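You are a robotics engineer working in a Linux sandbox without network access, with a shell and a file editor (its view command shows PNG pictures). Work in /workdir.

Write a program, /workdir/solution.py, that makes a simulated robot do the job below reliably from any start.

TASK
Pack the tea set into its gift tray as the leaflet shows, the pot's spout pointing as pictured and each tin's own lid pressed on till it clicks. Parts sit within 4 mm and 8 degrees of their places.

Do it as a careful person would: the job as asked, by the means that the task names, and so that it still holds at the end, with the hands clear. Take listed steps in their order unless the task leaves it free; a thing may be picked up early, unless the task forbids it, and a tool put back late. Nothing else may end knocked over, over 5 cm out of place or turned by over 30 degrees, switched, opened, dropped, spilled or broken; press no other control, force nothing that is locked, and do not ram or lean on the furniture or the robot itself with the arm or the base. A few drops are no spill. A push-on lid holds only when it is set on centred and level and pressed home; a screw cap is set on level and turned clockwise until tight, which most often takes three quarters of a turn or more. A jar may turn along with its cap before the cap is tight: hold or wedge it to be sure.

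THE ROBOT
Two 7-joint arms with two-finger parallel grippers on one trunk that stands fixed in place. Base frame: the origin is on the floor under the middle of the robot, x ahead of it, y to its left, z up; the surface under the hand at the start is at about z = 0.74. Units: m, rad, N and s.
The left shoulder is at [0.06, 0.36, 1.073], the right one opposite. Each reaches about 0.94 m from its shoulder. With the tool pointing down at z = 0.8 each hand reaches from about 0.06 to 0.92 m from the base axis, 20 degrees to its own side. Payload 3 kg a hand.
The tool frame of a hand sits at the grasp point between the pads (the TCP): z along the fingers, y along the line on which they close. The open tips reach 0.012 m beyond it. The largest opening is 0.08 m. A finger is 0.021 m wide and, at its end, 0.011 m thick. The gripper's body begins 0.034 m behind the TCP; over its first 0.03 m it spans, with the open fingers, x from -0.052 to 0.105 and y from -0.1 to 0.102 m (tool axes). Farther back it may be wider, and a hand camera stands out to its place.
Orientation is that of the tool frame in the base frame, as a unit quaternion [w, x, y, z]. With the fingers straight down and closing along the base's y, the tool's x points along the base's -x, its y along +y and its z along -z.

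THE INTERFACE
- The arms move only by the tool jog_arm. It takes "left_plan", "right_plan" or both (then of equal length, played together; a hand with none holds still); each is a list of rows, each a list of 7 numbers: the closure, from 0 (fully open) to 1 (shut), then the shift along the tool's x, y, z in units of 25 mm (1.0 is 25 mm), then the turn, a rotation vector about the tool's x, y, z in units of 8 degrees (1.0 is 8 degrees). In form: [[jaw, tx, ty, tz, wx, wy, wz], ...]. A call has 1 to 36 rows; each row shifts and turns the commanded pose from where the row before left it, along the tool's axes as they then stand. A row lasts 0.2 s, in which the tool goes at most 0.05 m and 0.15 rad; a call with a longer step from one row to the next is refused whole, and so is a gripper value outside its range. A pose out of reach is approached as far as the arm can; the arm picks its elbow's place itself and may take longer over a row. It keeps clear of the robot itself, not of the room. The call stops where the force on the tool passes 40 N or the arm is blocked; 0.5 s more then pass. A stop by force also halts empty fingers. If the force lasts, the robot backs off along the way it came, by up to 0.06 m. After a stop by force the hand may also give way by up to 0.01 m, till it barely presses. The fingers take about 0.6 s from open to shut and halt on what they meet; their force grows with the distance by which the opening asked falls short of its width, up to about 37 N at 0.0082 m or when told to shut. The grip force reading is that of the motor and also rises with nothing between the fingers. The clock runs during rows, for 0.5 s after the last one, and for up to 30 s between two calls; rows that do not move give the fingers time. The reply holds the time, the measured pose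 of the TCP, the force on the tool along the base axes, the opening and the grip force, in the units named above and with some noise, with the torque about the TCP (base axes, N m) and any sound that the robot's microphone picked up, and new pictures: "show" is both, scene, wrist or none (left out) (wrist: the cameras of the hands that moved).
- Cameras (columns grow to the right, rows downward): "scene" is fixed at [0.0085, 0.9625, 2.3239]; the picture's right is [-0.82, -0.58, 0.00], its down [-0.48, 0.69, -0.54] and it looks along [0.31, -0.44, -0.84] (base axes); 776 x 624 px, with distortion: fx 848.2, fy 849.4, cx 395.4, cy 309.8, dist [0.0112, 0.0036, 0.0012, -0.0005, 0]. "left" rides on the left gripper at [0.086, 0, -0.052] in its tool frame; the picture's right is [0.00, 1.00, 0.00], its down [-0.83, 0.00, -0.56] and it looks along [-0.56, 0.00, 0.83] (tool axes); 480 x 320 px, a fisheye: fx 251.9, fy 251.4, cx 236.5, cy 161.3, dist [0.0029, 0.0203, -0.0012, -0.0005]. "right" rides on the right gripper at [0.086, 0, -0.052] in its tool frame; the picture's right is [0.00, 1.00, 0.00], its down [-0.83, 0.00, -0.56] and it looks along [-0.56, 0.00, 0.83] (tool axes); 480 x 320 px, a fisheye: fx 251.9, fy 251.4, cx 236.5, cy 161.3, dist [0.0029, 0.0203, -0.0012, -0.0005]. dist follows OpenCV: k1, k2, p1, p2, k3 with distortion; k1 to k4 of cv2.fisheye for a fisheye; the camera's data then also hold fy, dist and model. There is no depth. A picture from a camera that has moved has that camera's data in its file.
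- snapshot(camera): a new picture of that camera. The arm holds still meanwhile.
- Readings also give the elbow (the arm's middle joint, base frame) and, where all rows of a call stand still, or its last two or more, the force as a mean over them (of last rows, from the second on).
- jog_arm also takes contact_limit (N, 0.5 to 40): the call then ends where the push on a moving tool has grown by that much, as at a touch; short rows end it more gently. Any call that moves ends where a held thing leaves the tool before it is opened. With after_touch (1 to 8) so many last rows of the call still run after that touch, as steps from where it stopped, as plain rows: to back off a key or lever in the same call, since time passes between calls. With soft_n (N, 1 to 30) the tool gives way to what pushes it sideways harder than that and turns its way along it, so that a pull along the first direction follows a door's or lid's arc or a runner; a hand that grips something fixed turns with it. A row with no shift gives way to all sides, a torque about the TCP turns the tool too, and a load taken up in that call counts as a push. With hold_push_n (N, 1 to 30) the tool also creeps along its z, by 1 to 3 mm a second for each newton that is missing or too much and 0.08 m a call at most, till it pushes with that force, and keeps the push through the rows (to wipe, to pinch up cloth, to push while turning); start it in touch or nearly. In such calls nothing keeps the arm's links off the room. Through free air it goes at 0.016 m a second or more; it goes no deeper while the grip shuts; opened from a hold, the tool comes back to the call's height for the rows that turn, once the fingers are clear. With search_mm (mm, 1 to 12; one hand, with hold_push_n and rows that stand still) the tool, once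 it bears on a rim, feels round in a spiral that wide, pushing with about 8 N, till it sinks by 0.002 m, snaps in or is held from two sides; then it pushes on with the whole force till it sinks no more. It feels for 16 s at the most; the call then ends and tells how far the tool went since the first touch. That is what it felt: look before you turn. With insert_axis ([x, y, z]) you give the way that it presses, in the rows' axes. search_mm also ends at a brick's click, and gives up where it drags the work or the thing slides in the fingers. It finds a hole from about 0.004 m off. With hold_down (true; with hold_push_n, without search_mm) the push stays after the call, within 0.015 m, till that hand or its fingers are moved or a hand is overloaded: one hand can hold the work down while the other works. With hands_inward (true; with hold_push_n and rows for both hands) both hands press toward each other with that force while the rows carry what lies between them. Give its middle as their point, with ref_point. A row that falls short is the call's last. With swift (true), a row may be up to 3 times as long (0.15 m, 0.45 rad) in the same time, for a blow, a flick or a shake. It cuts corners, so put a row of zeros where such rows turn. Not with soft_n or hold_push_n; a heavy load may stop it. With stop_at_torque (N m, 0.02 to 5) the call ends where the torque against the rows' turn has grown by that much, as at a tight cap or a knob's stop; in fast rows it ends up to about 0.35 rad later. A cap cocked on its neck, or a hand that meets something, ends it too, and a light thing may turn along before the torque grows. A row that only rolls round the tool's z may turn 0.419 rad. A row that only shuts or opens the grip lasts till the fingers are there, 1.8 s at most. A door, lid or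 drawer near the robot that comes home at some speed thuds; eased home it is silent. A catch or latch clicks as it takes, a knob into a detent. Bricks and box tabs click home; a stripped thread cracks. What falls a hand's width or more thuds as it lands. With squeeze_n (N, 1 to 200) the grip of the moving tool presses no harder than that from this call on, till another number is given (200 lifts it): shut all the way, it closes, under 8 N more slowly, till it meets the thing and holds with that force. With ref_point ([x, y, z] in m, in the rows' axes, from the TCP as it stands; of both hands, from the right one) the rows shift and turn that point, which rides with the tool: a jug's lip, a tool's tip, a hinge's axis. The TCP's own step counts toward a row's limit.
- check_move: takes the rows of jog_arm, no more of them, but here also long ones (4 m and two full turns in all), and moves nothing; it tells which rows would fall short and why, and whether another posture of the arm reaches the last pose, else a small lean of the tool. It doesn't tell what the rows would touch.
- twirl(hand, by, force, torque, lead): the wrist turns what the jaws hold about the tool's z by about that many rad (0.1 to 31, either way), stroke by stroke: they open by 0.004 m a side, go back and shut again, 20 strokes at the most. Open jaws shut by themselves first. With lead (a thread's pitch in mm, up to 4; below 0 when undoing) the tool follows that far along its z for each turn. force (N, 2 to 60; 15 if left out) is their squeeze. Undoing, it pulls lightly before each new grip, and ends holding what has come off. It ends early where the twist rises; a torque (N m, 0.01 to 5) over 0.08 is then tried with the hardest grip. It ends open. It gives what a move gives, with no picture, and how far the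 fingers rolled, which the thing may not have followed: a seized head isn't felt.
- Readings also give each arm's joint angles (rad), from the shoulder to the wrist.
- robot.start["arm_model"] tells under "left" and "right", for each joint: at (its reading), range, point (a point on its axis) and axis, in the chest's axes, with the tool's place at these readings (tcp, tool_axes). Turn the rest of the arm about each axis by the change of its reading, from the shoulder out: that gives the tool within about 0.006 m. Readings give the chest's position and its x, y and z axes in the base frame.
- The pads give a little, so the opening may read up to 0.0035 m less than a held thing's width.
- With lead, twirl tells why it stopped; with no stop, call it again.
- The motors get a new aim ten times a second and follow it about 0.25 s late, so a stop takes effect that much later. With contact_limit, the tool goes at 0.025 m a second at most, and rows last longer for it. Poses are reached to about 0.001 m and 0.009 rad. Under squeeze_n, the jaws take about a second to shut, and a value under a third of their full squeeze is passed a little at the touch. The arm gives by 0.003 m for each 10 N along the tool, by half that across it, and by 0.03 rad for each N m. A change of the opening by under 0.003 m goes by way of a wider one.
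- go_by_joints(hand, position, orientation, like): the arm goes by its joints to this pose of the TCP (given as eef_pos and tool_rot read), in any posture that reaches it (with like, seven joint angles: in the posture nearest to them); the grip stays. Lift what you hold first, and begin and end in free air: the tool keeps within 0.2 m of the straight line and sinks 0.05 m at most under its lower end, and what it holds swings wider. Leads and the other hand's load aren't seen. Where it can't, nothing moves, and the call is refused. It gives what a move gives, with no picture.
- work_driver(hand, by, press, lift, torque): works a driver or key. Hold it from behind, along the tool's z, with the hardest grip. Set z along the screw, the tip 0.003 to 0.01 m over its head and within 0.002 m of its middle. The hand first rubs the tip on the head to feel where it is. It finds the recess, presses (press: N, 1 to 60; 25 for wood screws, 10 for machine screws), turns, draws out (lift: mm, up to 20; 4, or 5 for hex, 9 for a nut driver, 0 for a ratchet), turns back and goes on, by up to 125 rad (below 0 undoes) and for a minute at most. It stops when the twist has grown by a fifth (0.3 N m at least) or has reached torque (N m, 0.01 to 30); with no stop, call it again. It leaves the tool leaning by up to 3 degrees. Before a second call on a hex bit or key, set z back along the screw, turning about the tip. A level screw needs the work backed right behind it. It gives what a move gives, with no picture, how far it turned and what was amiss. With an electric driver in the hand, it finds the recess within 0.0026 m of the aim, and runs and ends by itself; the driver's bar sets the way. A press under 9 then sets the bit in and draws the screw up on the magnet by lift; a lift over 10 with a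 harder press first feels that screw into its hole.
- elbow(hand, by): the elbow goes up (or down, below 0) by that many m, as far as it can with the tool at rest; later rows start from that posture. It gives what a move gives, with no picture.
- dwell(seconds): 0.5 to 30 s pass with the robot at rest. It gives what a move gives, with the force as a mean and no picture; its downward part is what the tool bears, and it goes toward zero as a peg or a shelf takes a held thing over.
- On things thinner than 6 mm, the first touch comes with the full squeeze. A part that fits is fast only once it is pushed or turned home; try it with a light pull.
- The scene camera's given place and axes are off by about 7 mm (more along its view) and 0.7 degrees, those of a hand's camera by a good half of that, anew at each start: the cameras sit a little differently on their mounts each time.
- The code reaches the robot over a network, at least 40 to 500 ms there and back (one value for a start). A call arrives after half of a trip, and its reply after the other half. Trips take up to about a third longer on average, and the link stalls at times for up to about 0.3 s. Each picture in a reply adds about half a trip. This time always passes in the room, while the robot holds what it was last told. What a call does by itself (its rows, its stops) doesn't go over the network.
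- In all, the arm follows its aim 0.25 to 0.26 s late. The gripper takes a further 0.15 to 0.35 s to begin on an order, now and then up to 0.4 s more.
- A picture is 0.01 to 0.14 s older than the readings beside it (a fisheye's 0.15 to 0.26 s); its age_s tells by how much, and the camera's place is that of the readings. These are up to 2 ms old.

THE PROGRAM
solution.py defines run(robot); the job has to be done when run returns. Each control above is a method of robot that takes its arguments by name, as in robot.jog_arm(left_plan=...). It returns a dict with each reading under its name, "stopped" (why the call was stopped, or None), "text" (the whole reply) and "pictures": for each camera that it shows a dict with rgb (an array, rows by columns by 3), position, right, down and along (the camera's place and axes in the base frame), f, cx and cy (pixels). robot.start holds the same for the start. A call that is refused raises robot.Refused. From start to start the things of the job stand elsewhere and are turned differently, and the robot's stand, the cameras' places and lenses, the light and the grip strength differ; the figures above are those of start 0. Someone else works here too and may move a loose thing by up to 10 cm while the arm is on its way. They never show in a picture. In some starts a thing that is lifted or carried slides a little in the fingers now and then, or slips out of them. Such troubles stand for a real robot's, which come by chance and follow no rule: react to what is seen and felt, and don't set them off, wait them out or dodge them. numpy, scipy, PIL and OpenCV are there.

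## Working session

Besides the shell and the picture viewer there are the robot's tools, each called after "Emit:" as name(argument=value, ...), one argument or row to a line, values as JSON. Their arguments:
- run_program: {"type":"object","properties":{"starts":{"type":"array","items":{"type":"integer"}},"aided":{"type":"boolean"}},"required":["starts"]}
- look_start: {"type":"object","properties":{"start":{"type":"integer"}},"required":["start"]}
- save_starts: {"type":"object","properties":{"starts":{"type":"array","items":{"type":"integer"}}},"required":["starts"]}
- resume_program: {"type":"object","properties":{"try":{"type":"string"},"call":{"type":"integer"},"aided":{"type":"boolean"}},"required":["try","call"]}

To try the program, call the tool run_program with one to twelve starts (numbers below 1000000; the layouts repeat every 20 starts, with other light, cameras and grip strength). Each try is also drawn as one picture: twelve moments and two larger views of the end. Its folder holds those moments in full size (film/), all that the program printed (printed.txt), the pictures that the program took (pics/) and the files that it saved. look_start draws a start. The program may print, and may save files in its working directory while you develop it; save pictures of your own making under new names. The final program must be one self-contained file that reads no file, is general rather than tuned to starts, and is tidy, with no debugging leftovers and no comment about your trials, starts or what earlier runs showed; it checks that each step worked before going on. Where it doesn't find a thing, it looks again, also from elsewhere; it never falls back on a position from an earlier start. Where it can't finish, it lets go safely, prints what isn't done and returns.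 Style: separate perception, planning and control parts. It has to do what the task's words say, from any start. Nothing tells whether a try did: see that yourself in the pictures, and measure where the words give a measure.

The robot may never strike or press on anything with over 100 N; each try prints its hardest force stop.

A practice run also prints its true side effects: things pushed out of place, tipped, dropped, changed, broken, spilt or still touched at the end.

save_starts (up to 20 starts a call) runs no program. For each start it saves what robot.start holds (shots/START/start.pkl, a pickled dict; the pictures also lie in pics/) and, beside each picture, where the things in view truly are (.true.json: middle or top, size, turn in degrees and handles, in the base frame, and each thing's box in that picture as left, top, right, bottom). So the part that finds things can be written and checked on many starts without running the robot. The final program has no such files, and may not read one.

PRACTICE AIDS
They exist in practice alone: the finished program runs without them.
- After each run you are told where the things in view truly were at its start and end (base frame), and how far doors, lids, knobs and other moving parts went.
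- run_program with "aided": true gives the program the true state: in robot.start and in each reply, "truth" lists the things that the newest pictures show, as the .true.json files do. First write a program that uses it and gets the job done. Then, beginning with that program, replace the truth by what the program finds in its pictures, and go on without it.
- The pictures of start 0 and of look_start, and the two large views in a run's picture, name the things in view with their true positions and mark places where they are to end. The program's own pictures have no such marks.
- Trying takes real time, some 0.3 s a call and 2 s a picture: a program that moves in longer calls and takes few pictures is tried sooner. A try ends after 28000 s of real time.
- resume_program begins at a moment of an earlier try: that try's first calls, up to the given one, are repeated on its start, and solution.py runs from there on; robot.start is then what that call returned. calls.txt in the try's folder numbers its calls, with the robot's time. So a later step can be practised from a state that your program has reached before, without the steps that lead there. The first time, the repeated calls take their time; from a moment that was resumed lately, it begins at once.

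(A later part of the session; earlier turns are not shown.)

Emit:
run_program(
  starts=[407,411,416,417,418,403,409,413,400,410],
  aided=true,
)

```text
start 407: the program ran to its end; ended at 1113 s after 716 calls; force stops 0; side effects: none; picture: runs/016_start407/film.png
truly, at the start (base frame, m): green tasting cup middle [0.447, 0.333, 0.769], turned -90.0 degrees; white tasting cup middle [0.336, 0.455, 0.769], turned 140.0 degrees; blue tasting cup middle [0.663, 0.45, 0.769], turned 169.0 degrees; blue tasting cup middle [0.607, 0.318, 0.769], turned -16.0 degrees; white tasting cup middle [0.323, 0.284, 0.769], turned 176.0 degrees; green tasting cup middle [0.483, 0.403, 0.769], turned -149.0 degrees; small clay pot middle [0.414, -0.319, 0.774], turned -53.0 degrees; small clay pot lid middle [0.644, -0.102, 0.764], turned -10.0 degrees; cream sharing jug middle [0.554, 0.406, 0.778], turned 88.0 degrees; small red tin middle [0.504, -0.244, 0.774], turned 79.0 degrees; small green tin middle [0.685, -0.299, 0.762], turned 82.0 degrees; small black tin middle [0.632, -0.386, 0.762], turned -45.0 degrees; bamboo leaf scoop middle [0.605, 0.095, 0.759], turned 101.0 degrees; clay tortoise middle [0.331, 0.369, 0.768], turned -30.0 degrees; red tin lid middle [0.609, -0.283, 0.759], turned -88.0 degrees; green tin lid middle [0.438, -0.197, 0.759], turned -90.0 degrees
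truly, at the end (base frame, m): green tasting cup middle [0.374, 0.2, 0.776], turned -89.0 degrees; white tasting cup middle [0.376, -0.031, 0.776], turned 71.0 degrees; blue tasting cup middle [0.376, 0.027, 0.776], turned -160.0 degrees; blue tasting cup middle [0.375, 0.084, 0.776], turned -16.0 degrees; white tasting cup middle [0.376, 0.143, 0.776], turned 127.0 degrees; green tasting cup middle [0.376, -0.09, 0.776], turned -149.0 degrees; small clay pot middle [0.501, 0.171, 0.781], turned -88.0 degrees; small clay pot lid middle [0.501, 0.17, 0.808], turned -10.0 degrees; cream sharing jug middle [0.509, 0.077, 0.785], turned -88.0 degrees; small red tin middle [0.508, 0.012, 0.781], turned 92.0 degrees; small green tin middle [0.509, -0.04, 0.781], turned 92.0 degrees; small black tin middle [0.509, -0.091, 0.781], turned -92.0 degrees; bamboo leaf scoop middle [0.44, -0.044, 0.772], turned 90.0 degrees; clay tortoise middle [0.438, 0.066, 0.775], turned -90.0 degrees; red tin lid middle [0.508, 0.012, 0.802], turned -88.0 degrees; green tin lid middle [0.509, -0.04, 0.802], turned -90.0 degrees
Setback: the part has left the fingers
Setback: the part has left the fingers
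Setback: the part has left the fingers
Setback: the part has left the fingers
Setback: the part has left the fingers
Setback: the part has left the fingers
Setback: the part has left the fingers
The tea set is packed.
1774 end: cpu 130 s, 166 views

start 411: the program ran to its end; ended at 984 s after 602 calls; force stops 0; side effects: none; picture: runs/016_start411/film.png
truly, at the start (base frame, m): green tasting cup middle [0.544, 0.446, 0.769], turned -101.0 degrees; white tasting cup middle [0.397, 0.407, 0.769], turned 8.0 degrees; blue tasting cup middle [0.385, 0.54, 0.769], turned 131.0 degrees; blue tasting cup middle [0.317, 0.448, 0.769], turned -148.0 degrees; white tasting cup middle [0.291, 0.552, 0.769], turned 129.0 degrees; green tasting cup middle [0.462, 0.543, 0.769], turned 4.0 degrees; small clay pot middle [0.315, -0.135, 0.774], turned -65.0 degrees; small clay pot lid middle [0.56, 0.076, 0.764], turned 176.0 degrees; cream sharing jug middle [0.55, 0.544, 0.778], turned 6.0 degrees; small red tin middle [0.553, -0.051, 0.774], turned -55.0 degrees; small green tin middle [0.583, -0.131, 0.774], turned -5.0 degrees; small black tin middle [0.452, -0.087, 0.774], turned 60.0 degrees; bamboo leaf scoop middle [0.59, 0.218, 0.759], turned -83.0 degrees; clay tortoise middle [0.634, 0.463, 0.762], turned 127.0 degrees; red tin lid middle [0.628, -0.195, 0.754], turned 110.0 degrees; green tin lid middle [0.359, -0.263, 0.755], turned 4.0 degrees
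truly, at the end (base frame, m): green tasting cup middle [0.325, 0.3, 0.776], turned -101.0 degrees; white tasting cup middle [0.323, 0.244, 0.776], turned -42.0 degrees; blue tasting cup middle [0.325, 0.125, 0.776], turned 131.0 degrees; blue tasting cup middle [0.325, 0.185, 0.776], turned 131.0 degrees; white tasting cup middle [0.326, 0.067, 0.776], turned 40.0 degrees; green tasting cup middle [0.325, 0.01, 0.776], turned 4.0 degrees; small clay pot middle [0.453, 0.272, 0.781], turned -90.0 degrees; small clay pot lid middle [0.453, 0.271, 0.808], turned 177.0 degrees; cream sharing jug middle [0.46, 0.177, 0.785], turned -89.0 degrees; small red tin middle [0.459, 0.113, 0.781], turned -91.0 degrees; small green tin middle [0.459, 0.062, 0.781], turned -92.0 degrees; small black tin middle [0.46, 0.01, 0.781], turned 92.0 degrees; bamboo leaf scoop middle [0.389, 0.058, 0.772], turned -90.0 degrees; clay tortoise middle [0.387, 0.166, 0.775], turned -90.0 degrees; red tin lid middle [0.459, 0.113, 0.802], turned 147.0 degrees; green tin lid middle [0.459, 0.062, 0.802], turned 19.0 degrees
The tea set is packed.
1545 end: cpu 99 s, 134 views

start 416: the program ran to its end; ended at 1371 s after 757 calls; force stops 0; side effects: none; picture: runs/016_start416/film.png
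truly, at the start (base frame, m): green tasting cup middle [0.576, 0.271, 0.769], turned 12.0 degrees; white tasting cup middle [0.389, 0.456, 0.769], turned 149.0 degrees; blue tasting cup middle [0.283, 0.347, 0.769], turned 123.0 degrees; blue tasting cup middle [0.645, 0.409, 0.757], turned 61.0 degrees; white tasting cup middle [0.412, 0.346, 0.769], turned -34.0 degrees; green tasting cup middle [0.464, 0.443, 0.769], turned -1.0 degrees; small clay pot middle [0.516, -0.374, 0.767], turned 11.0 degrees; small clay pot lid middle [0.587, -0.082, 0.764], turned -71.0 degrees; cream sharing jug middle [0.612, 0.189, 0.778], turned 179.0 degrees; small red tin middle [0.369, -0.266, 0.774], turned 143.0 degrees; small green tin middle [0.669, -0.336, 0.759], turned -99.0 degrees; small black tin middle [0.345, -0.187, 0.774], turned 66.0 degrees; bamboo leaf scoop middle [0.564, 0.025, 0.759], turned 95.0 degrees; clay tortoise middle [0.545, 0.139, 0.768], turned 153.0 degrees; red tin lid middle [0.591, -0.144, 0.759], turned -74.0 degrees; green tin lid middle [0.268, -0.189, 0.759], turned 173.0 degrees
truly, at the end (base frame, m): green tasting cup middle [0.323, 0.199, 0.776], turned 11.0 degrees; white tasting cup middle [0.325, -0.032, 0.776], turned 149.0 degrees; blue tasting cup middle [0.325, 0.086, 0.776], turned 43.0 degrees; blue tasting cup middle [0.326, 0.026, 0.776], turned 81.0 degrees; white tasting cup middle [0.326, 0.142, 0.776], turned -34.0 degrees; green tasting cup middle [0.324, -0.09, 0.776], turned -4.0 degrees; small clay pot middle [0.451, 0.169, 0.781], turned -89.0 degrees; small clay pot lid middle [0.453, 0.169, 0.808], turned -71.0 degrees; cream sharing jug middle [0.46, 0.077, 0.785], turned -92.0 degrees; small red tin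 middle [0.458, 0.014, 0.781], turned 89.0 degrees; small green tin middle [0.46, -0.039, 0.781], turned -88.0 degrees; small black tin middle [0.458, -0.09, 0.781], turned 93.0 degrees; bamboo leaf scoop middle [0.391, -0.043, 0.772], turned 90.0 degrees; clay tortoise middle [0.388, 0.067, 0.775], turned -90.0 degrees; red tin lid middle [0.458, 0.014, 0.802], turned -74.0 degrees; green tin lid middle [0.46, -0.039, 0.802], turned -177.0 degrees
Setback: no hand can take the pot
Setback: the cup 6 (green) may no longer be where it was
Setback: things have been moved
The tea set is packed.
2078 end: cpu 121 s, 165 views

start 417: the program ran to its end; ended at 1207 s after 711 calls; force stops 0; side effects: none; picture: runs/016_start417/film.png
truly, at the start (base frame, m): green tasting cup middle [0.497, 0.533, 0.769], turned -90.0 degrees; white tasting cup middle [0.391, 0.621, 0.769], turned -68.0 degrees; blue tasting cup middle [0.615, 0.49, 0.769], turned 70.0 degrees; blue tasting cup middle [0.508, 0.617, 0.769], turned -116.0 degrees; white tasting cup middle [0.405, 0.507, 0.769], turned -144.0 degrees; green tasting cup middle [0.579, 0.615, 0.769], turned -90.0 degrees; small clay pot middle [0.391, -0.102, 0.774], turned -60.0 degrees; small clay pot lid middle [0.622, -0.171, 0.755], turned -9.0 degrees; cream sharing jug middle [0.637, 0.587, 0.778], turned -91.0 degrees; small red tin middle [0.685, -0.198, 0.759], turned -2.0 degrees; small green tin middle [0.495, -0.011, 0.774], turned -179.0 degrees; small black tin middle [0.425, 0.019, 0.774], turned -11.0 degrees; bamboo leaf scoop middle [0.656, 0.291, 0.759], turned 65.0 degrees; clay tortoise middle [0.664, 0.654, 0.768], turned 0.0 degrees; red tin lid middle [0.49,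 -0.144, 0.759], turned -95.0 degrees; green tin lid middle [0.708, -0.096, 0.759], turned -107.0 degrees
truly, at the end (base frame, m): green tasting cup middle [0.425, 0.401, 0.776], turned -90.0 degrees; white tasting cup middle [0.425, 0.168, 0.776], turned -68.0 degrees; blue tasting cup middle [0.425, 0.284, 0.776], turned 71.0 degrees; blue tasting cup middle [0.425, 0.226, 0.776], turned -120.0 degrees; white tasting cup middle [0.426, 0.341, 0.776], turned -137.0 degrees; small clay pot middle [0.551, 0.37, 0.781], turned -90.0 degrees; small clay pot lid middle [0.55, 0.37, 0.808], turned -9.0 degrees; cream sharing jug middle [0.559, 0.277, 0.785], turned -86.0 degrees; small red tin middle [0.56, 0.213, 0.781], turned 91.0 degrees; small green tin middle [0.558, 0.162, 0.781], turned 89.0 degrees; bamboo leaf scoop middle [0.489, 0.156, 0.772], turned 90.0 degrees; clay tortoise middle [0.488, 0.267, 0.775], turned -90.0 degrees; red tin lid middle [0.56, 0.213, 0.802], turned -94.0 degrees; green tin lid middle [0.558, 0.162, 0.802], turned -107.0 degrees
Setback: the part has left the fingers
The tea set is packed.
1819 end: cpu 107 s, 173 views

start 418: the program ran to its end; ended at 1109 s after 628 calls; force stops 0; side effects: none; picture: runs/016_start418/film.png
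truly, at the start (base frame, m): green tasting cup middle [0.587, 0.499, 0.769], turned 129.0 degrees; white tasting cup middle [0.305, 0.555, 0.769], turned -134.0 degrees; blue tasting cup middle [0.455, 0.468, 0.769], turned 158.0 degrees; blue tasting cup middle [0.599, 0.409, 0.769], turned 93.0 degrees; white tasting cup middle [0.315, 0.483, 0.769], turned -90.0 degrees; green tasting cup middle [0.658, 0.572, 0.757], turned -11.0 degrees; small clay pot middle [0.354, -0.061, 0.774], turned -15.0 degrees; small clay pot lid middle [0.611, -0.028, 0.764], turned 76.0 degrees; cream sharing jug middle [0.523, 0.567, 0.778], turned 180.0 degrees; small red tin middle [0.49, -0.069, 0.774], turned -64.0 degrees; small green tin middle [0.579, 0.106, 0.774], turned -81.0 degrees; small black tin middle [0.582, 0.036, 0.774], turned 177.0 degrees; bamboo leaf scoop middle [0.571, 0.231, 0.759], turned -96.0 degrees; clay tortoise middle [0.631, 0.215, 0.762], turned -2.0 degrees; red tin lid middle [0.298, -0.166, 0.759], turned 156.0 degrees; green tin lid middle [0.477, -0.2, 0.759], turned -6.0 degrees
truly, at the end (base frame, m): green tasting cup middle [0.324, 0.349, 0.776], turned 129.0 degrees; white tasting cup middle [0.325, 0.118, 0.776], turned 146.0 degrees; blue tasting cup middle [0.325, 0.235, 0.776], turned 126.0 degrees; blue tasting cup middle [0.325, 0.176, 0.776], turned 93.0 degrees; white tasting cup middle [0.325, 0.292, 0.776], turned 158.0 degrees; green tasting cup middle [0.326, 0.059, 0.776], turned -12.0 degrees; small clay pot middle [0.45, 0.322, 0.781], turned -90.0 degrees; small clay pot lid middle [0.451, 0.322, 0.808], turned 77.0 degrees; cream sharing jug middle [0.46, 0.227, 0.785], turned -93.0 degrees; small red tin middle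 [0.459, 0.162, 0.781], turned -91.0 degrees; small green tin middle [0.458, 0.11, 0.781], turned -90.0 degrees; small black tin middle [0.46, 0.059, 0.781], turned 92.0 degrees; bamboo leaf scoop middle [0.389, 0.107, 0.772], turned -90.0 degrees; clay tortoise middle [0.389, 0.217, 0.775], turned -89.0 degrees; red tin lid middle [0.459, 0.162, 0.802], turned 176.0 degrees; green tin lid middle [0.458, 0.11, 0.802], turned -6.0 degrees
Setback: the pot may no longer be where it was
Setback: things have been moved
The tea set is packed.
1718 end: cpu 108 s, 144 views

start 403: the program ran to its end; ended at 915 s after 528 calls; force stops 0; side effects: none; picture: runs/016_start403/film.png
truly, at the start (base frame, m): green tasting cup middle [0.397, 0.287, 0.769], turned -99.0 degrees; white tasting cup middle [0.269, 0.444, 0.769], turned -132.0 degrees; blue tasting cup middle [0.53, 0.333, 0.769], turned 130.0 degrees; blue tasting cup middle [0.445, 0.373, 0.769], turned 179.0 degrees; white tasting cup middle [0.315, 0.333, 0.769], turned -90.0 degrees; green tasting cup middle [0.513, 0.41, 0.769], turned -90.0 degrees; small clay pot middle [0.341, -0.385, 0.766], turned 31.0 degrees; small clay pot lid middle [0.576, -0.125, 0.764], turned -74.0 degrees; cream sharing jug middle [0.608, 0.386, 0.778], turned -159.0 degrees; small red tin middle [0.559, -0.028, 0.774], turned 97.0 degrees; small green tin middle [0.492, -0.379, 0.762], turned -146.0 degrees; small black tin middle [0.348, -0.257, 0.774], turned -81.0 degrees; bamboo leaf scoop middle [0.579, 0.083, 0.759], turned 44.0 degrees; clay tortoise middle [0.594, 0.238, 0.768], turned 171.0 degrees; red tin lid middle [0.571, -0.283, 0.759], turned 8.0 degrees; green tin lid middle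 [0.585, -0.207, 0.759], turned -53.0 degrees
truly, at the end (base frame, m): green tasting cup middle [0.325, -0.091, 0.776], turned -99.0 degrees; white tasting cup middle [0.325, -0.032, 0.776], turned 118.0 degrees; blue tasting cup middle [0.325, 0.026, 0.776], turned 130.0 degrees; blue tasting cup middle [0.325, 0.084, 0.776], turned 179.0 degrees; white tasting cup middle [0.326, 0.142, 0.776], turned -139.0 degrees; green tasting cup middle [0.324, 0.201, 0.776], turned -90.0 degrees; small clay pot middle [0.449, 0.172, 0.781], turned -90.0 degrees; small clay pot lid middle [0.45, 0.171, 0.808], turned -74.0 degrees; cream sharing jug middle [0.46, 0.077, 0.785], turned -92.0 degrees; small red tin middle [0.459, 0.014, 0.781], turned 88.0 degrees; small green tin middle [0.46, -0.038, 0.781], turned -91.0 degrees; small black tin middle [0.459, -0.09, 0.781], turned -88.0 degrees; bamboo leaf scoop middle [0.39, -0.043, 0.772], turned 90.0 degrees; clay tortoise middle [0.389, 0.066, 0.775], turned -91.0 degrees; red tin lid middle [0.459, 0.014, 0.802], turned 8.0 degrees; green tin lid middle [0.46, -0.038, 0.802], turned -52.0 degrees
The tea set is packed.
1368 end: cpu 86 s, 123 views

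start 409: the program ran to its end; ended at 1145 s after 602 calls; force stops 0; side effects: none; picture: runs/016_start409/film.png
truly, at the start (base frame, m): green tasting cup middle [0.378, 0.29, 0.769], turned 88.0 degrees; white tasting cup middle [0.326, 0.452, 0.769], turned 22.0 degrees; blue tasting cup middle [0.652, 0.447, 0.757], turned 110.0 degrees; blue tasting cup middle [0.471, 0.36, 0.769], turned -39.0 degrees; white tasting cup middle [0.326, 0.364, 0.769], turned -174.0 degrees; green tasting cup middle [0.553, 0.287, 0.769], turned -81.0 degrees; small clay pot middle [0.34, -0.218, 0.774], turned -89.0 degrees; small clay pot lid middle [0.609, -0.062, 0.764], turned 176.0 degrees; cream sharing jug middle [0.577, 0.383, 0.778], turned 52.0 degrees; small red tin middle [0.518, -0.219, 0.774], turned -157.0 degrees; small green tin middle [0.412, -0.405, 0.759], turned 3.0 degrees; small black tin middle [0.271, -0.281, 0.774], turned 48.0 degrees; bamboo leaf scoop middle [0.543, -0.048, 0.759], turned 81.0 degrees; clay tortoise middle [0.475, 0.436, 0.768], turned 69.0 degrees; red tin lid middle [0.354, -0.336, 0.759], turned 87.0 degrees; green tin lid middle [0.562, -0.352, 0.759], turned -172.0 degrees
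truly, at the end (base frame, m): green tasting cup middle [0.328, -0.091, 0.776], turned 89.0 degrees; white tasting cup middle [0.327, -0.032, 0.776], turned -47.0 degrees; blue tasting cup middle [0.328, 0.026, 0.776], turned 110.0 degrees; blue tasting cup middle [0.327, 0.083, 0.776], turned -37.0 degrees; white tasting cup middle [0.327, 0.14, 0.776], turned 126.0 degrees; green tasting cup middle [0.324, 0.199, 0.776], turned -81.0 degrees; small clay pot middle [0.45, 0.17, 0.781], turned -93.0 degrees; small clay pot lid middle [0.45, 0.169, 0.808], turned 177.0 degrees; cream sharing jug middle [0.46, 0.077, 0.785], turned -90.0 degrees; small red tin middle [0.459, 0.012, 0.781], turned -88.0 degrees; small green tin middle [0.461, -0.039, 0.781], turned -90.0 degrees; small black tin middle [0.461, -0.092, 0.781], turned -88.0 degrees; bamboo leaf scoop middle [0.393, -0.044, 0.772], turned 90.0 degrees; clay tortoise middle [0.39, 0.066, 0.775], turned -90.0 degrees; red tin lid middle [0.459, 0.012, 0.802], turned 158.0 degrees; green tin lid middle [0.461, -0.039, 0.802], turned -173.0 degrees
The tea set is packed.
1702 end: cpu 92 s, 136 views

start 413: the program ran to its end; ended at 2105 s after 1190 calls; force stops 0; side effects: none; picture: runs/016_start413/film.png
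truly, at the start (base frame, m): green tasting cup middle [0.447, 0.441, 0.769], turned 22.0 degrees; white tasting cup middle [0.358, 0.601, 0.769], turned -4.0 degrees; blue tasting cup middle [0.708, 0.568, 0.757], turned -113.0 degrees; blue tasting cup middle [0.525, 0.572, 0.769], turned -21.0 degrees; white tasting cup middle [0.431, 0.587, 0.769], turned -62.0 degrees; green tasting cup middle [0.599, 0.493, 0.769], turned 76.0 degrees; small clay pot middle [0.446, -0.034, 0.774], turned -178.0 degrees; small clay pot lid middle [0.686, 0.23, 0.754], turned 92.0 degrees; cream sharing jug middle [0.614, 0.605, 0.778], turned -75.0 degrees; small red tin middle [0.599, 0.09, 0.774], turned 177.0 degrees; small green tin middle [0.698, -0.191, 0.759], turned -165.0 degrees; small black tin middle [0.64, -0.196, 0.774], turned -166.0 degrees; bamboo leaf scoop middle [0.595, 0.233, 0.759], turned 92.0 degrees; clay tortoise middle [0.61, 0.385, 0.768], turned -76.0 degrees; red tin lid middle [0.509, -0.166, 0.759], turned -135.0 degrees; green tin lid middle [0.416, -0.214, 0.755], turned -143.0 degrees
truly, at the end (base frame, m): green tasting cup middle [0.377, 0.077, 0.776], turned 16.0 degrees; white tasting cup middle [0.376, 0.307, 0.776], turned -3.0 degrees; blue tasting cup middle [0.376, 0.191, 0.776], turned -113.0 degrees; blue tasting cup middle [0.377, 0.25, 0.776], turned -22.0 degrees; white tasting cup middle [0.377, 0.134, 0.776], turned -60.0 degrees; green tasting cup middle [0.376, 0.366, 0.776], turned 76.0 degrees; small clay pot middle [0.47, 0.005, 0.78], turned 156.0 degrees; small clay pot lid middle [0.686, 0.23, 0.754], turned 92.0 degrees; cream sharing jug middle [0.511, 0.245, 0.785], turned -90.0 degrees; small red tin middle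 [0.511, 0.181, 0.781], turned 91.0 degrees; small green tin middle [0.51, 0.129, 0.781], turned 90.0 degrees; small black tin middle [0.513, 0.077, 0.781], turned -91.0 degrees; bamboo leaf scoop middle [0.442, 0.123, 0.772], turned 91.0 degrees; clay tortoise middle [0.439, 0.234, 0.775], turned -89.0 degrees; red tin lid middle [0.511, 0.181, 0.802], turned -133.0 degrees; green tin lid middle [0.51, 0.129, 0.802], turned -97.0 degrees
Setback: the part has left the fingers
Setback: the part has left the fingers
Setback: the part has left the fingers
Setback: things have been moved
Setback: no hand can take the pot
Setback: no hand can take the pot
Setback: no hand can take the pot
Setback: no hand can take the pot
Setback: no hand can take the pot
Setback: no hand can take the pot
Setback: no hand can take the pot
Setback: no hand can take the pot
Setback: no hand can take the pot
Setback: no hand can take the pot
Setback: no hand can take the pot
Setback: no hand can take the pot
Setback: no hand can take the pot
Setback: no hand can take the pot
Setback: no hand can take the pot
Setback: no hand can take the pot
Setback: no hand can take the pot
Setback: no hand can take the pot
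Not packed: pot, lid of the pot
2967 end: cpu 310 s, 279 views

start 400: the program ran to its end; ended at 1004 s after 580 calls; force stops 0; side effects: none; picture: runs/016_start400/film.png
truly, at the start (base frame, m): green tasting cup middle [0.704, 0.416, 0.769], turned -173.0 degrees; white tasting cup middle [0.407, 0.551, 0.769], turned -54.0 degrees; blue tasting cup middle [0.661, 0.514, 0.769], turned -26.0 degrees; blue tasting cup middle [0.502, 0.552, 0.769], turned 169.0 degrees; white tasting cup middle [0.446, 0.452, 0.769], turned 158.0 degrees; green tasting cup middle [0.529, 0.406, 0.769], turned 155.0 degrees; small clay pot middle [0.396, -0.211, 0.774], turned 50.0 degrees; small clay pot lid middle [0.709, 0.204, 0.764], turned -6.0 degrees; cream sharing jug middle [0.749, 0.534, 0.766], turned -127.0 degrees; small red tin middle [0.753, -0.212, 0.759], turned 91.0 degrees; small green tin middle [0.694, -0.114, 0.774], turned 150.0 degrees; small black tin middle [0.543, -0.283, 0.762], turned -68.0 degrees; bamboo leaf scoop middle [0.688, 0.111, 0.759], turned -91.0 degrees; clay tortoise middle [0.516, 0.484, 0.768], turned 176.0 degrees; red tin lid middle [0.675, -0.036, 0.759], turned -147.0 degrees; green tin lid middle [0.64, -0.194, 0.759], turned 29.0 degrees
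truly, at the end (base frame, m): white tasting cup middle [0.424, 0.069, 0.776], turned -54.0 degrees; blue tasting cup middle [0.424, 0.184, 0.776], turned -27.0 degrees; blue tasting cup middle [0.424, 0.124, 0.776], turned 170.0 degrees; white tasting cup middle [0.424, 0.242, 0.776], turned 158.0 degrees; green tasting cup middle [0.425, 0.3, 0.776], turned 155.0 degrees; small clay pot middle [0.552, 0.269, 0.781], turned -92.0 degrees; small clay pot lid middle [0.551, 0.268, 0.808], turned -5.0 degrees; cream sharing jug middle [0.559, 0.177, 0.785], turned -89.0 degrees; small red tin middle [0.558, 0.113, 0.781], turned -92.0 degrees; small green tin middle [0.56, 0.061, 0.781], turned 88.0 degrees; small black tin middle [0.559, 0.009, 0.781], turned -93.0 degrees; bamboo leaf scoop middle [0.49, 0.057, 0.772], turned -90.0 degrees; clay tortoise middle [0.488, 0.168, 0.775], turned -90.0 degrees; red tin lid middle [0.558, 0.113, 0.802], turned -151.0 degrees; green tin lid middle [0.56, 0.061, 0.802], turned 29.0 degrees; blue napkin middle [0.482, -0.467, 0.754]
Setback: things have been moved
The tea set is packed.
1519 end: cpu 94 s, 132 views

start 410: the program ran to its end; ended at 972 s after 579 calls; force stops 0; side effects: none; picture: runs/016_start410/film.png
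truly, at the start (base frame, m): green tasting cup middle [0.566, 0.48, 0.769], turned 3.0 degrees; white tasting cup middle [0.489, 0.557, 0.769], turned 147.0 degrees; blue tasting cup middle [0.644, 0.47, 0.769], turned 2.0 degrees; blue tasting cup middle [0.717, 0.589, 0.769], turned 169.0 degrees; white tasting cup middle [0.48, 0.451, 0.769], turned -137.0 degrees; green tasting cup middle [0.628, 0.603, 0.769], turned -67.0 degrees; small clay pot middle [0.496, -0.055, 0.774], turned -2.0 degrees; small clay pot lid middle [0.62, -0.176, 0.764], turned -44.0 degrees; cream sharing jug middle [0.73, 0.5, 0.778], turned -104.0 degrees; small red tin middle [0.788, -0.204, 0.767], turned 58.0 degrees; small green tin middle [0.758, 0.015, 0.774], turned 88.0 degrees; small black tin middle [0.545, -0.246, 0.759], turned 0.0 degrees; bamboo leaf scoop middle [0.71, 0.205, 0.759], turned -90.0 degrees; clay tortoise middle [0.749, 0.342, 0.768], turned 100.0 degrees; red tin lid middle [0.685, -0.213, 0.755], turned 43.0 degrees; green tin lid middle [0.703, -0.067, 0.759], turned -74.0 degrees
truly, at the end (base frame, m): green tasting cup middle [0.476, 0.35, 0.776], turned 4.0 degrees; white tasting cup middle [0.475, 0.118, 0.776], turned 148.0 degrees; blue tasting cup middle [0.475, 0.234, 0.776], turned 2.0 degrees; blue tasting cup middle [0.474, 0.177, 0.776], turned 168.0 degrees; white tasting cup middle [0.475, 0.292, 0.776], turned -139.0 degrees; green tasting cup middle [0.475, 0.061, 0.776], turned -67.0 degrees; small clay pot middle [0.601, 0.32, 0.781], turned -90.0 degrees; small clay pot lid middle [0.601, 0.32, 0.808], turned -45.0 degrees; cream sharing jug middle [0.61, 0.227, 0.785], turned -90.0 degrees; small red tin middle [0.61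, 0.163, 0.781], turned 90.0 degrees; small green tin middle [0.61, 0.112, 0.781], turned 91.0 degrees; small black tin middle [0.61, 0.059, 0.781], turned -88.0 degrees; bamboo leaf scoop middle [0.539, 0.106, 0.772], turned -90.0 degrees; clay tortoise middle [0.538, 0.217, 0.775], turned -90.0 degrees; red tin lid middle [0.61, 0.163, 0.802], turned 58.0 degrees; green tin lid middle [0.61, 0.112, 0.802], turned -74.0 degrees
Setback: things have been moved
The tea set is packed.
1503 end: cpu 94 s, 137 views
```

```bash
cd /workdir && python final.py 016 2>&1 | tail -60; grep -n "SETBACK" runs/016_start413/dev.txt | head -30
```

```text
400 tray (494.7,154.9) -89.9 | est (0.9,-0.4) pot(0.7,1.5)y-2 jug(-0.1,0.4)y1 redT(-0.1,-0.6)y-2 green(0.0,1.3)y-2 black(0.1,0.2)y-3 scoop(-1.1,0.2)y-0 torto(-1.2,-0.6)y-0
403 tray (394.9,55.4) -89.7 | est (0.4,-1.0) pot(-1.6,-1.3)y-0 jug(0.6,1.2)y-2 redT(-0.3,0.0)y-2 green(-0.2,0.8)y-1 black(-0.2,-0.5)y2 scoop(-0.6,-0.4)y-0 torto(1.3,0.2)y-1
407 tray (445.0,55.1) -90.0 | est (-0.7,0.7) pot(-1.2,0.1)y2 jug(0.1,0.0)y2 redT(1.1,-0.9)y2 green(1.2,0.1)y2 black(0.3,0.0)y-2 scoop(0.1,-0.0)y-0 torto(1.0,-1.0)y-0
409 tray (396.2,54.4) -89.5 | est (-0.0,0.2) pot(-0.4,-1.2)y-3 jug(-0.1,0.0)y-0 redT(0.9,-1.4)y2 green(-0.0,0.2)y-0 black(1.1,-0.2)y2 scoop(-0.6,1.0)y-0 torto(0.3,-0.1)y-0
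410 tray (545.2,205.3) -90.0 | est (0.6,-0.2) pot(0.0,-0.1)y-0 jug(0.2,0.8)y-0 redT(0.3,0.9)y-0 green(-0.6,0.9)y1 black(0.4,0.9)y2 scoop(0.3,-1.2)y-0 torto(0.2,-1.2)y-0
411 tray (395.0,155.4) -89.8 | est (0.2,0.5) pot(-1.7,2.4)y-0 jug(0.5,1.1)y1 redT(0.5,0.0)y-1 green(-0.4,-0.1)y-2 black(-0.3,0.7)y2 scoop(-1.6,-1.3)y-0 torto(1.3,-1.9)y-0
413 tray (446.3,221.9) -89.4 | est (-0.3,0.2) jug(-0.6,0.9)y-1 redT(-0.5,0.4)y0 green(-0.5,-1.1)y-1 black(-0.4,1.3)y-2 scoop(-0.2,-0.3)y0 torto(-0.3,-1.2)y0
416 tray (394.8,55.2) -90.0 | est (0.6,0.7) pot(0.9,0.3)y1 jug(0.1,1.3)y-2 redT(-0.8,-0.7)y-1 green(0.3,1.3)y2 black(-0.6,-0.7)y3 scoop(-0.8,1.2)y-0 torto(0.1,-0.7)y-0
417 tray (495.0,255.2) -89.9 | est (0.3,-0.8) pot(-0.0,0.2)y-0 jug(0.2,0.0)y4 redT(0.3,1.0)y1 green(-0.7,-1.0)y-1 black(-0.6,0.9)y-1 scoop(0.2,-1.1)y-0 torto(0.1,-1.0)y-0
418 tray (394.9,205.0) -89.8 | est (0.2,0.7) pot(-2.1,-0.5)y-0 jug(0.1,1.2)y-3 redT(1.2,0.1)y-1 green(1.2,-1.1)y-0 black(0.3,0.7)y2 scoop(-1.0,-1.2)y-0 torto(-0.1,0.2)y1
20: 300    SETBACK Slipped the part has left the fingers
73: 689    SETBACK Slipped the part has left the fingers
165:1273    SETBACK Slipped the part has left the fingers
210:1693    SETBACK Setback things have been moved
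397:2480    SETBACK Setback no hand can take the pot
401:2501    SETBACK Setback no hand can take the pot
404:2521    SETBACK Setback no hand can take the pot
407:2539    SETBACK Setback no hand can take the pot
410:2557    SETBACK Setback no hand can take the pot
413:2576    SETBACK Setback no hand can take the pot
445:2638    SETBACK Setback no hand can take the pot
449:2661    SETBACK Setback no hand can take the pot
452:2681    SETBACK Setback no hand can take the pot
455:2702    SETBACK Setback no hand can take the pot
458:2721    SETBACK Setback no hand can take the pot
461:2741    SETBACK Setback no hand can take the pot
493:2807    SETBACK Setback no hand can take the pot
497:2829    SETBACK Setback no hand can take the pot
500:2850    SETBACK Setback no hand can take the pot
503:2871    SETBACK Setback no hand can take the pot
506:2894    SETBACK Setback no hand can take the pot
509:2917    SETBACK Setback no hand can take the pot
```

View /workdir/runs/016_start413/film.png

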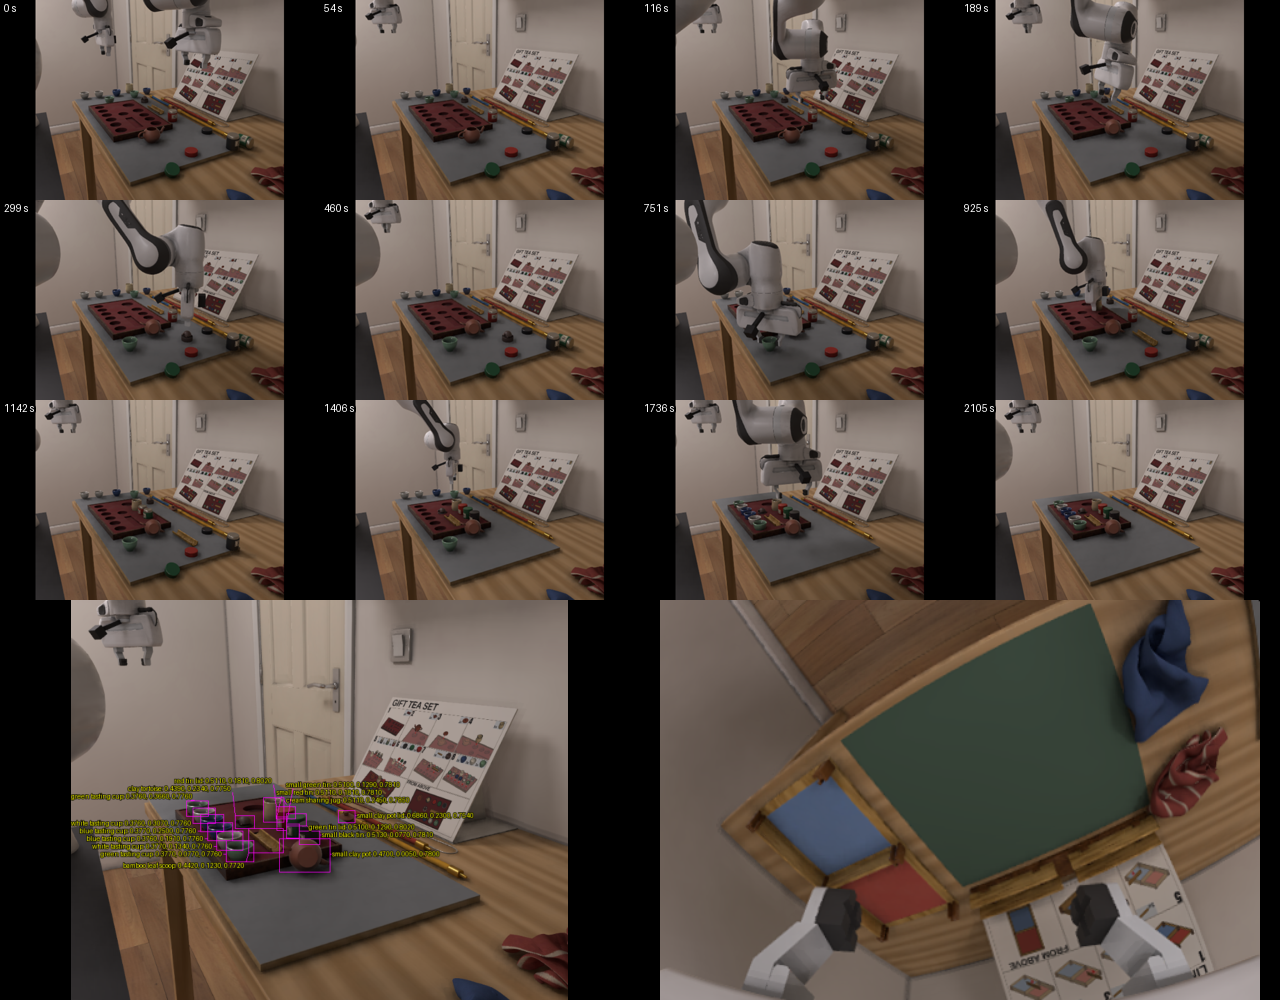

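```bash
cd /workdir && sed -n 1,80p runs/016_start413/dev.txt | cut -c1-260
```

```text
 191    examine redT v22 [ 0.65 -0.19] 0.18 tilt 0 err(41.4,-286.7,0.2) tilt 0/0 yaw 18
 191    examine greenT v22 [ 0.68 -0.19] 0.47 tilt 90 err(0.7,-0.9,-0.2) tilt 90/90 yaw 0
 192    examine blackT v22 [ 0.64 -0.19] 0.68 tilt 0 err(0.5,-0.7,0.1) tilt 0/0 yaw 1
 192    examine L-greenT v22 [ 0.68 -0.18] 0.56 tilt 89 err(277.5,36.7,4.8) tilt 89/29
 195    elbow right 0.11>0.07 [-0.4  0.6  0.7  2.  -0.6  0.7 -0.4] [-0.2  0.5  0.5  2.  -0.4  0.7 -0.5]
 209    examine redT v24 [0.59 0.09] 0.67 tilt 0 err(0.2,-0.7,0.2) tilt 0/0 yaw 1
 210    examine greenT v24 [0.61 0.1 ] 0.00  
 228    examine greenT v26 [ 0.69 -0.18] 0.64 tilt 91 err(0.1,-1.1,0.2) tilt 91/90 yaw 0
 229    examine L-greenT v26 [ 0.7  -0.17] 0.64 tilt 89 err(277.5,36.8,5.1) tilt 89/29
 249    examine cup3(blu v28 [0.72 0.57] 0.67 tilt 0 err(0.8,0.6,-1.2) tilt 0/0
 252 survey [0.4448 0.2055 0.7713] 30 views; pot 0.74 L-pot 0.66 jug 0.68 redT 0.67 greenT 0.64 t91 blackT 0.68 L-redT 0.85 L-greenT 0.64 t89 L-blackT 0.86 scoop 0.76 tortoise 0.68 cup1(gre 0.81 cup2(whi 0.76 cup3(blu 0.83 cup4(blu 0.67 cup5(whi 0.73 cup6(gre 
 252 == advance pot
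 273    review pot v30 0.77 moved (-0.6,1.4,1.0) tilt 0 err(-0.1,0.6,-0.2) tilt 0/0 yaw -0
 274    move pot left final from [ 0.45 -0.03] pitch 0>0 head -38>50 w 55.1 gaps (7.0,7.0)
 278    elbow left 0.10>0.04 [ 0.   0.5  0.8  2.2 -0.6  0.7 -0.4] [ 0.4  0.4  0.4  2.2 -0.3  0.6 -0.6]
 286    refit pot v32 0.72 moved (-0.1,-0.0,0.0) tilt 0 err(-0.1,0.6,-0.2) tilt 0/0 yaw 0
 290    feel touched False miss (1.1,0.3,0.5) F [0.0, -0.3, -0.8]
 293    grip w 55.5 f 15.1
 300    reply {} stopped in row 9 (left hand): the held thing left the tool; the commanded pose is now the measured one heard None F [0.7, 0.0, 0.6] at (463.0,76.5,810.9) w 27.7
 300    SETBACK Slipped the part has left the fingers
 304 == look_around [0.46 0.08 0.85]
 320    track v33 True (0.8,14.8,-0.2) yaw -89.3
 337    examine pot v35 [0.48 0.01] 0.74 tilt 104 err(-0.7,-0.8,0.9) tilt 104/104 yaw -1
 337 == advance pot
 354    untwist right [-2.7  1.   2.1  2.3 -0.8  1.5  0.3] [-0.9 -0.4  0.   2.4  0.   1.1 -0.4]
 368    review cup6(gre v37 0.80 moved (-0.3,0.4,-0.7) tilt 0 err(-0.1,0.6,-0.1) tilt 0/0
 373    move cup6(gre left SPOT [ 0.36 -0.05] from [0.45 0.44] pitch -0>0 head -70>-79 w 47.0 gaps (7.0,7.0)
 381    refit cup6(gre v39 0.79 moved (0.1,0.0,0.0) tilt 0 err(-0.0,0.7,-0.1) tilt 0/0
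 385    feel touched False miss (-0.1,-0.1,0.7) F [0.3, 0.3, 0.2]
 388    grip w 46.1 f 14.6
 403    held cup6(gre v40 0.67 moved (0.6,-0.3,0.3) tilt 0 err(-0.1,0.5,0.6) tilt 0/0
 408    feel touched True miss (-0.0,-0.0,20.0) F [0.8, 0.6, 0.2]
 414 == advance pot
 432    review tortoise v41 0.69 moved (0.2,0.2,-1.3) tilt 0 err(1.2,0.5,0.1) tilt 0/0 yaw 2
 435    move tortoise left SPOT [ 0.55 -0.08] from [0.61 0.39] pitch -0>0 head -24>-39 w 27.8 gaps (7.0,7.0)
 446    refit tortoise v43 0.70 moved (0.3,-0.1,0.0) tilt 0 err(1.5,0.3,0.1) tilt 0/0 yaw 1
 449    feel touched False miss (1.7,0.9,0.4) F [0.8, 0.0, -0.4]
 453    grip w 24.9 f 14.6
 469    held tortoise v44 0.80 moved (0.6,0.3,0.0) tilt 0 err(0.8,-0.3,-0.0) tilt 0/0 yaw -1
 474    feel touched True miss (0.5,0.2,20.1) F [1.2, -0.4, 0.0]
 479 == advance pot
 495    review tortoise v45 0.75 moved (0.1,-0.2,-0.1) tilt 0 err(1.3,-0.4,0.1) tilt 0/0 yaw -0
 496    move tortoise left SPOT [ 0.55 -0.08] from [ 0.55 -0.08] pitch 0>0 head -38>-39 w 27.8 gaps (7.0,7.0)
 507    refit tortoise v47 0.76 moved (0.3,0.0,0.0) tilt 0 err(1.6,-0.4,0.1) tilt 0/0 yaw -0
 510    feel touched False miss (-1.1,0.0,0.3) F [-0.4, -0.5, 0.0]
 514    grip w 25.6 f 14.7
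 521    held tortoise v48 0.76 moved (0.6,0.4,0.0) tilt 1 err(1.9,-0.5,-0.1) tilt 1/0 yaw -1
 525    feel touched True miss (-0.6,0.1,20.1) F [0.7, -0.2, -1.0]
 530 == advance pot
 547    review tortoise v49 0.74 moved (-0.3,0.6,-0.2) tilt 0 err(0.9,0.3,0.1) tilt 0/0 yaw 0
 548    move tortoise left SPOT [ 0.55 -0.08] from [ 0.55 -0.08] pitch -0>0 head 161>161 w 27.8 gaps (7.0,7.0)
 559    refit tortoise v51 0.69 moved (-0.1,0.1,0.0) tilt 0 err(0.8,0.4,0.1) tilt 0/0 yaw -0
 563    feel touched False miss (-1.0,-0.6,-0.1) F [0.0, -0.3, 0.5]
 567    grip w 25.6 f 15.5
 574    held tortoise v52 0.62 moved (-0.5,-0.4,0.2) tilt 0 err(0.6,0.8,-0.1) tilt 0/0 yaw -0
 581    feel touched True miss (-0.8,0.2,20.2) F [0.5, 1.3, 0.1]
 586 == advance pot
 602    review tortoise v53 0.75 moved (0.7,-0.2,-0.2) tilt 0 err(0.7,0.5,0.1) tilt 0/0 yaw -0
 604    move tortoise left SPOT [ 0.55 -0.08] from [ 0.55 -0.08] pitch -0>0 head 161>161 w 27.8 gaps (7.0,7.0)
 617    refit tortoise v55 0.69 moved (-0.1,0.1,0.0) tilt 0 err(0.5,0.6,0.1) tilt 0/0 yaw -0
 622    feel touched False miss (-0.1,-0.3,-0.4) F [0.9, 0.2, 0.2]
 625    grip w 25.5 f 15.5
 628    elbow left 0.11>0.06 [ 0.2  0.9  0.6  1.7 -0.7  0.8 -2.3] [ 0.4  0.8  0.3  1.7 -0.4  0.7 -2.5]
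 635    held tortoise v56 0.60 moved (-0.4,-0.5,0.1) tilt 0 err(0.5,0.5,0.7) tilt 0/0 yaw -1
 640    feel touched True miss (0.3,0.1,21.1) F [0.3, 0.1, 0.1]
 645 == advance pot
 664    review tortoise v57 0.75 moved (0.2,-0.2,-1.0) tilt 0 err(1.2,0.4,0.1) tilt 0/0 yaw -1
 666    move tortoise left SPOT [ 0.55 -0.08] from [ 0.55 -0.08] pitch -0>0 head 161>161 w 27.8 gaps (7.0,7.0)
 679    refit tortoise v59 0.70 moved (-0.3,-0.0,0.0) tilt 0 err(0.9,0.4,0.1) tilt 0/0 yaw -1
 683    feel touched False miss (-0.1,-0.6,0.9) F [-0.9, 0.0, 0.3]
 686    grip w 25.5 f 15.3
 689    reply {} stopped in row 3 (left hand): the held thing left the tool; the commanded pose is now the measured one heard None F [0.7, -0.4, 0.7] at (553.2,-83.1,796.1) w 0.2
 689    SETBACK Slipped the part has left the fingers
 693 == look_around [ 0.55 -0.08  0.83]
 712 == advance pot
 731    review cup6(gre v62 0.81 moved (0.1,-0.5,-0.0) tilt 0 err(-0.2,-0.1,-0.1) tilt 0/0
 736    elbow left 0.16>0.07 [-0.2  0.6  1.1  2.3 -0.8  0.7 -0.2] [ 0.2  0.4  0.7  2.3 -0.4  0.5 -0.5]
 748    review tortoise v64 0.71 moved (0.2,1.3,-1.1) tilt 0 err(0.7,0.1,0.1) tilt 0/0 yaw 0
 751    move tortoise left SPOT [0.63 0.35] from [ 0.55 -0.08] pitch 0>0 head -31>-39 w 27.8 gaps (7.0,7.0)
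 761    refit tortoise v66 0.74 moved (0.2,-0.1,0.0) tilt 0 err(0.9,0.1,0.1) tilt 0/0 yaw -0
```

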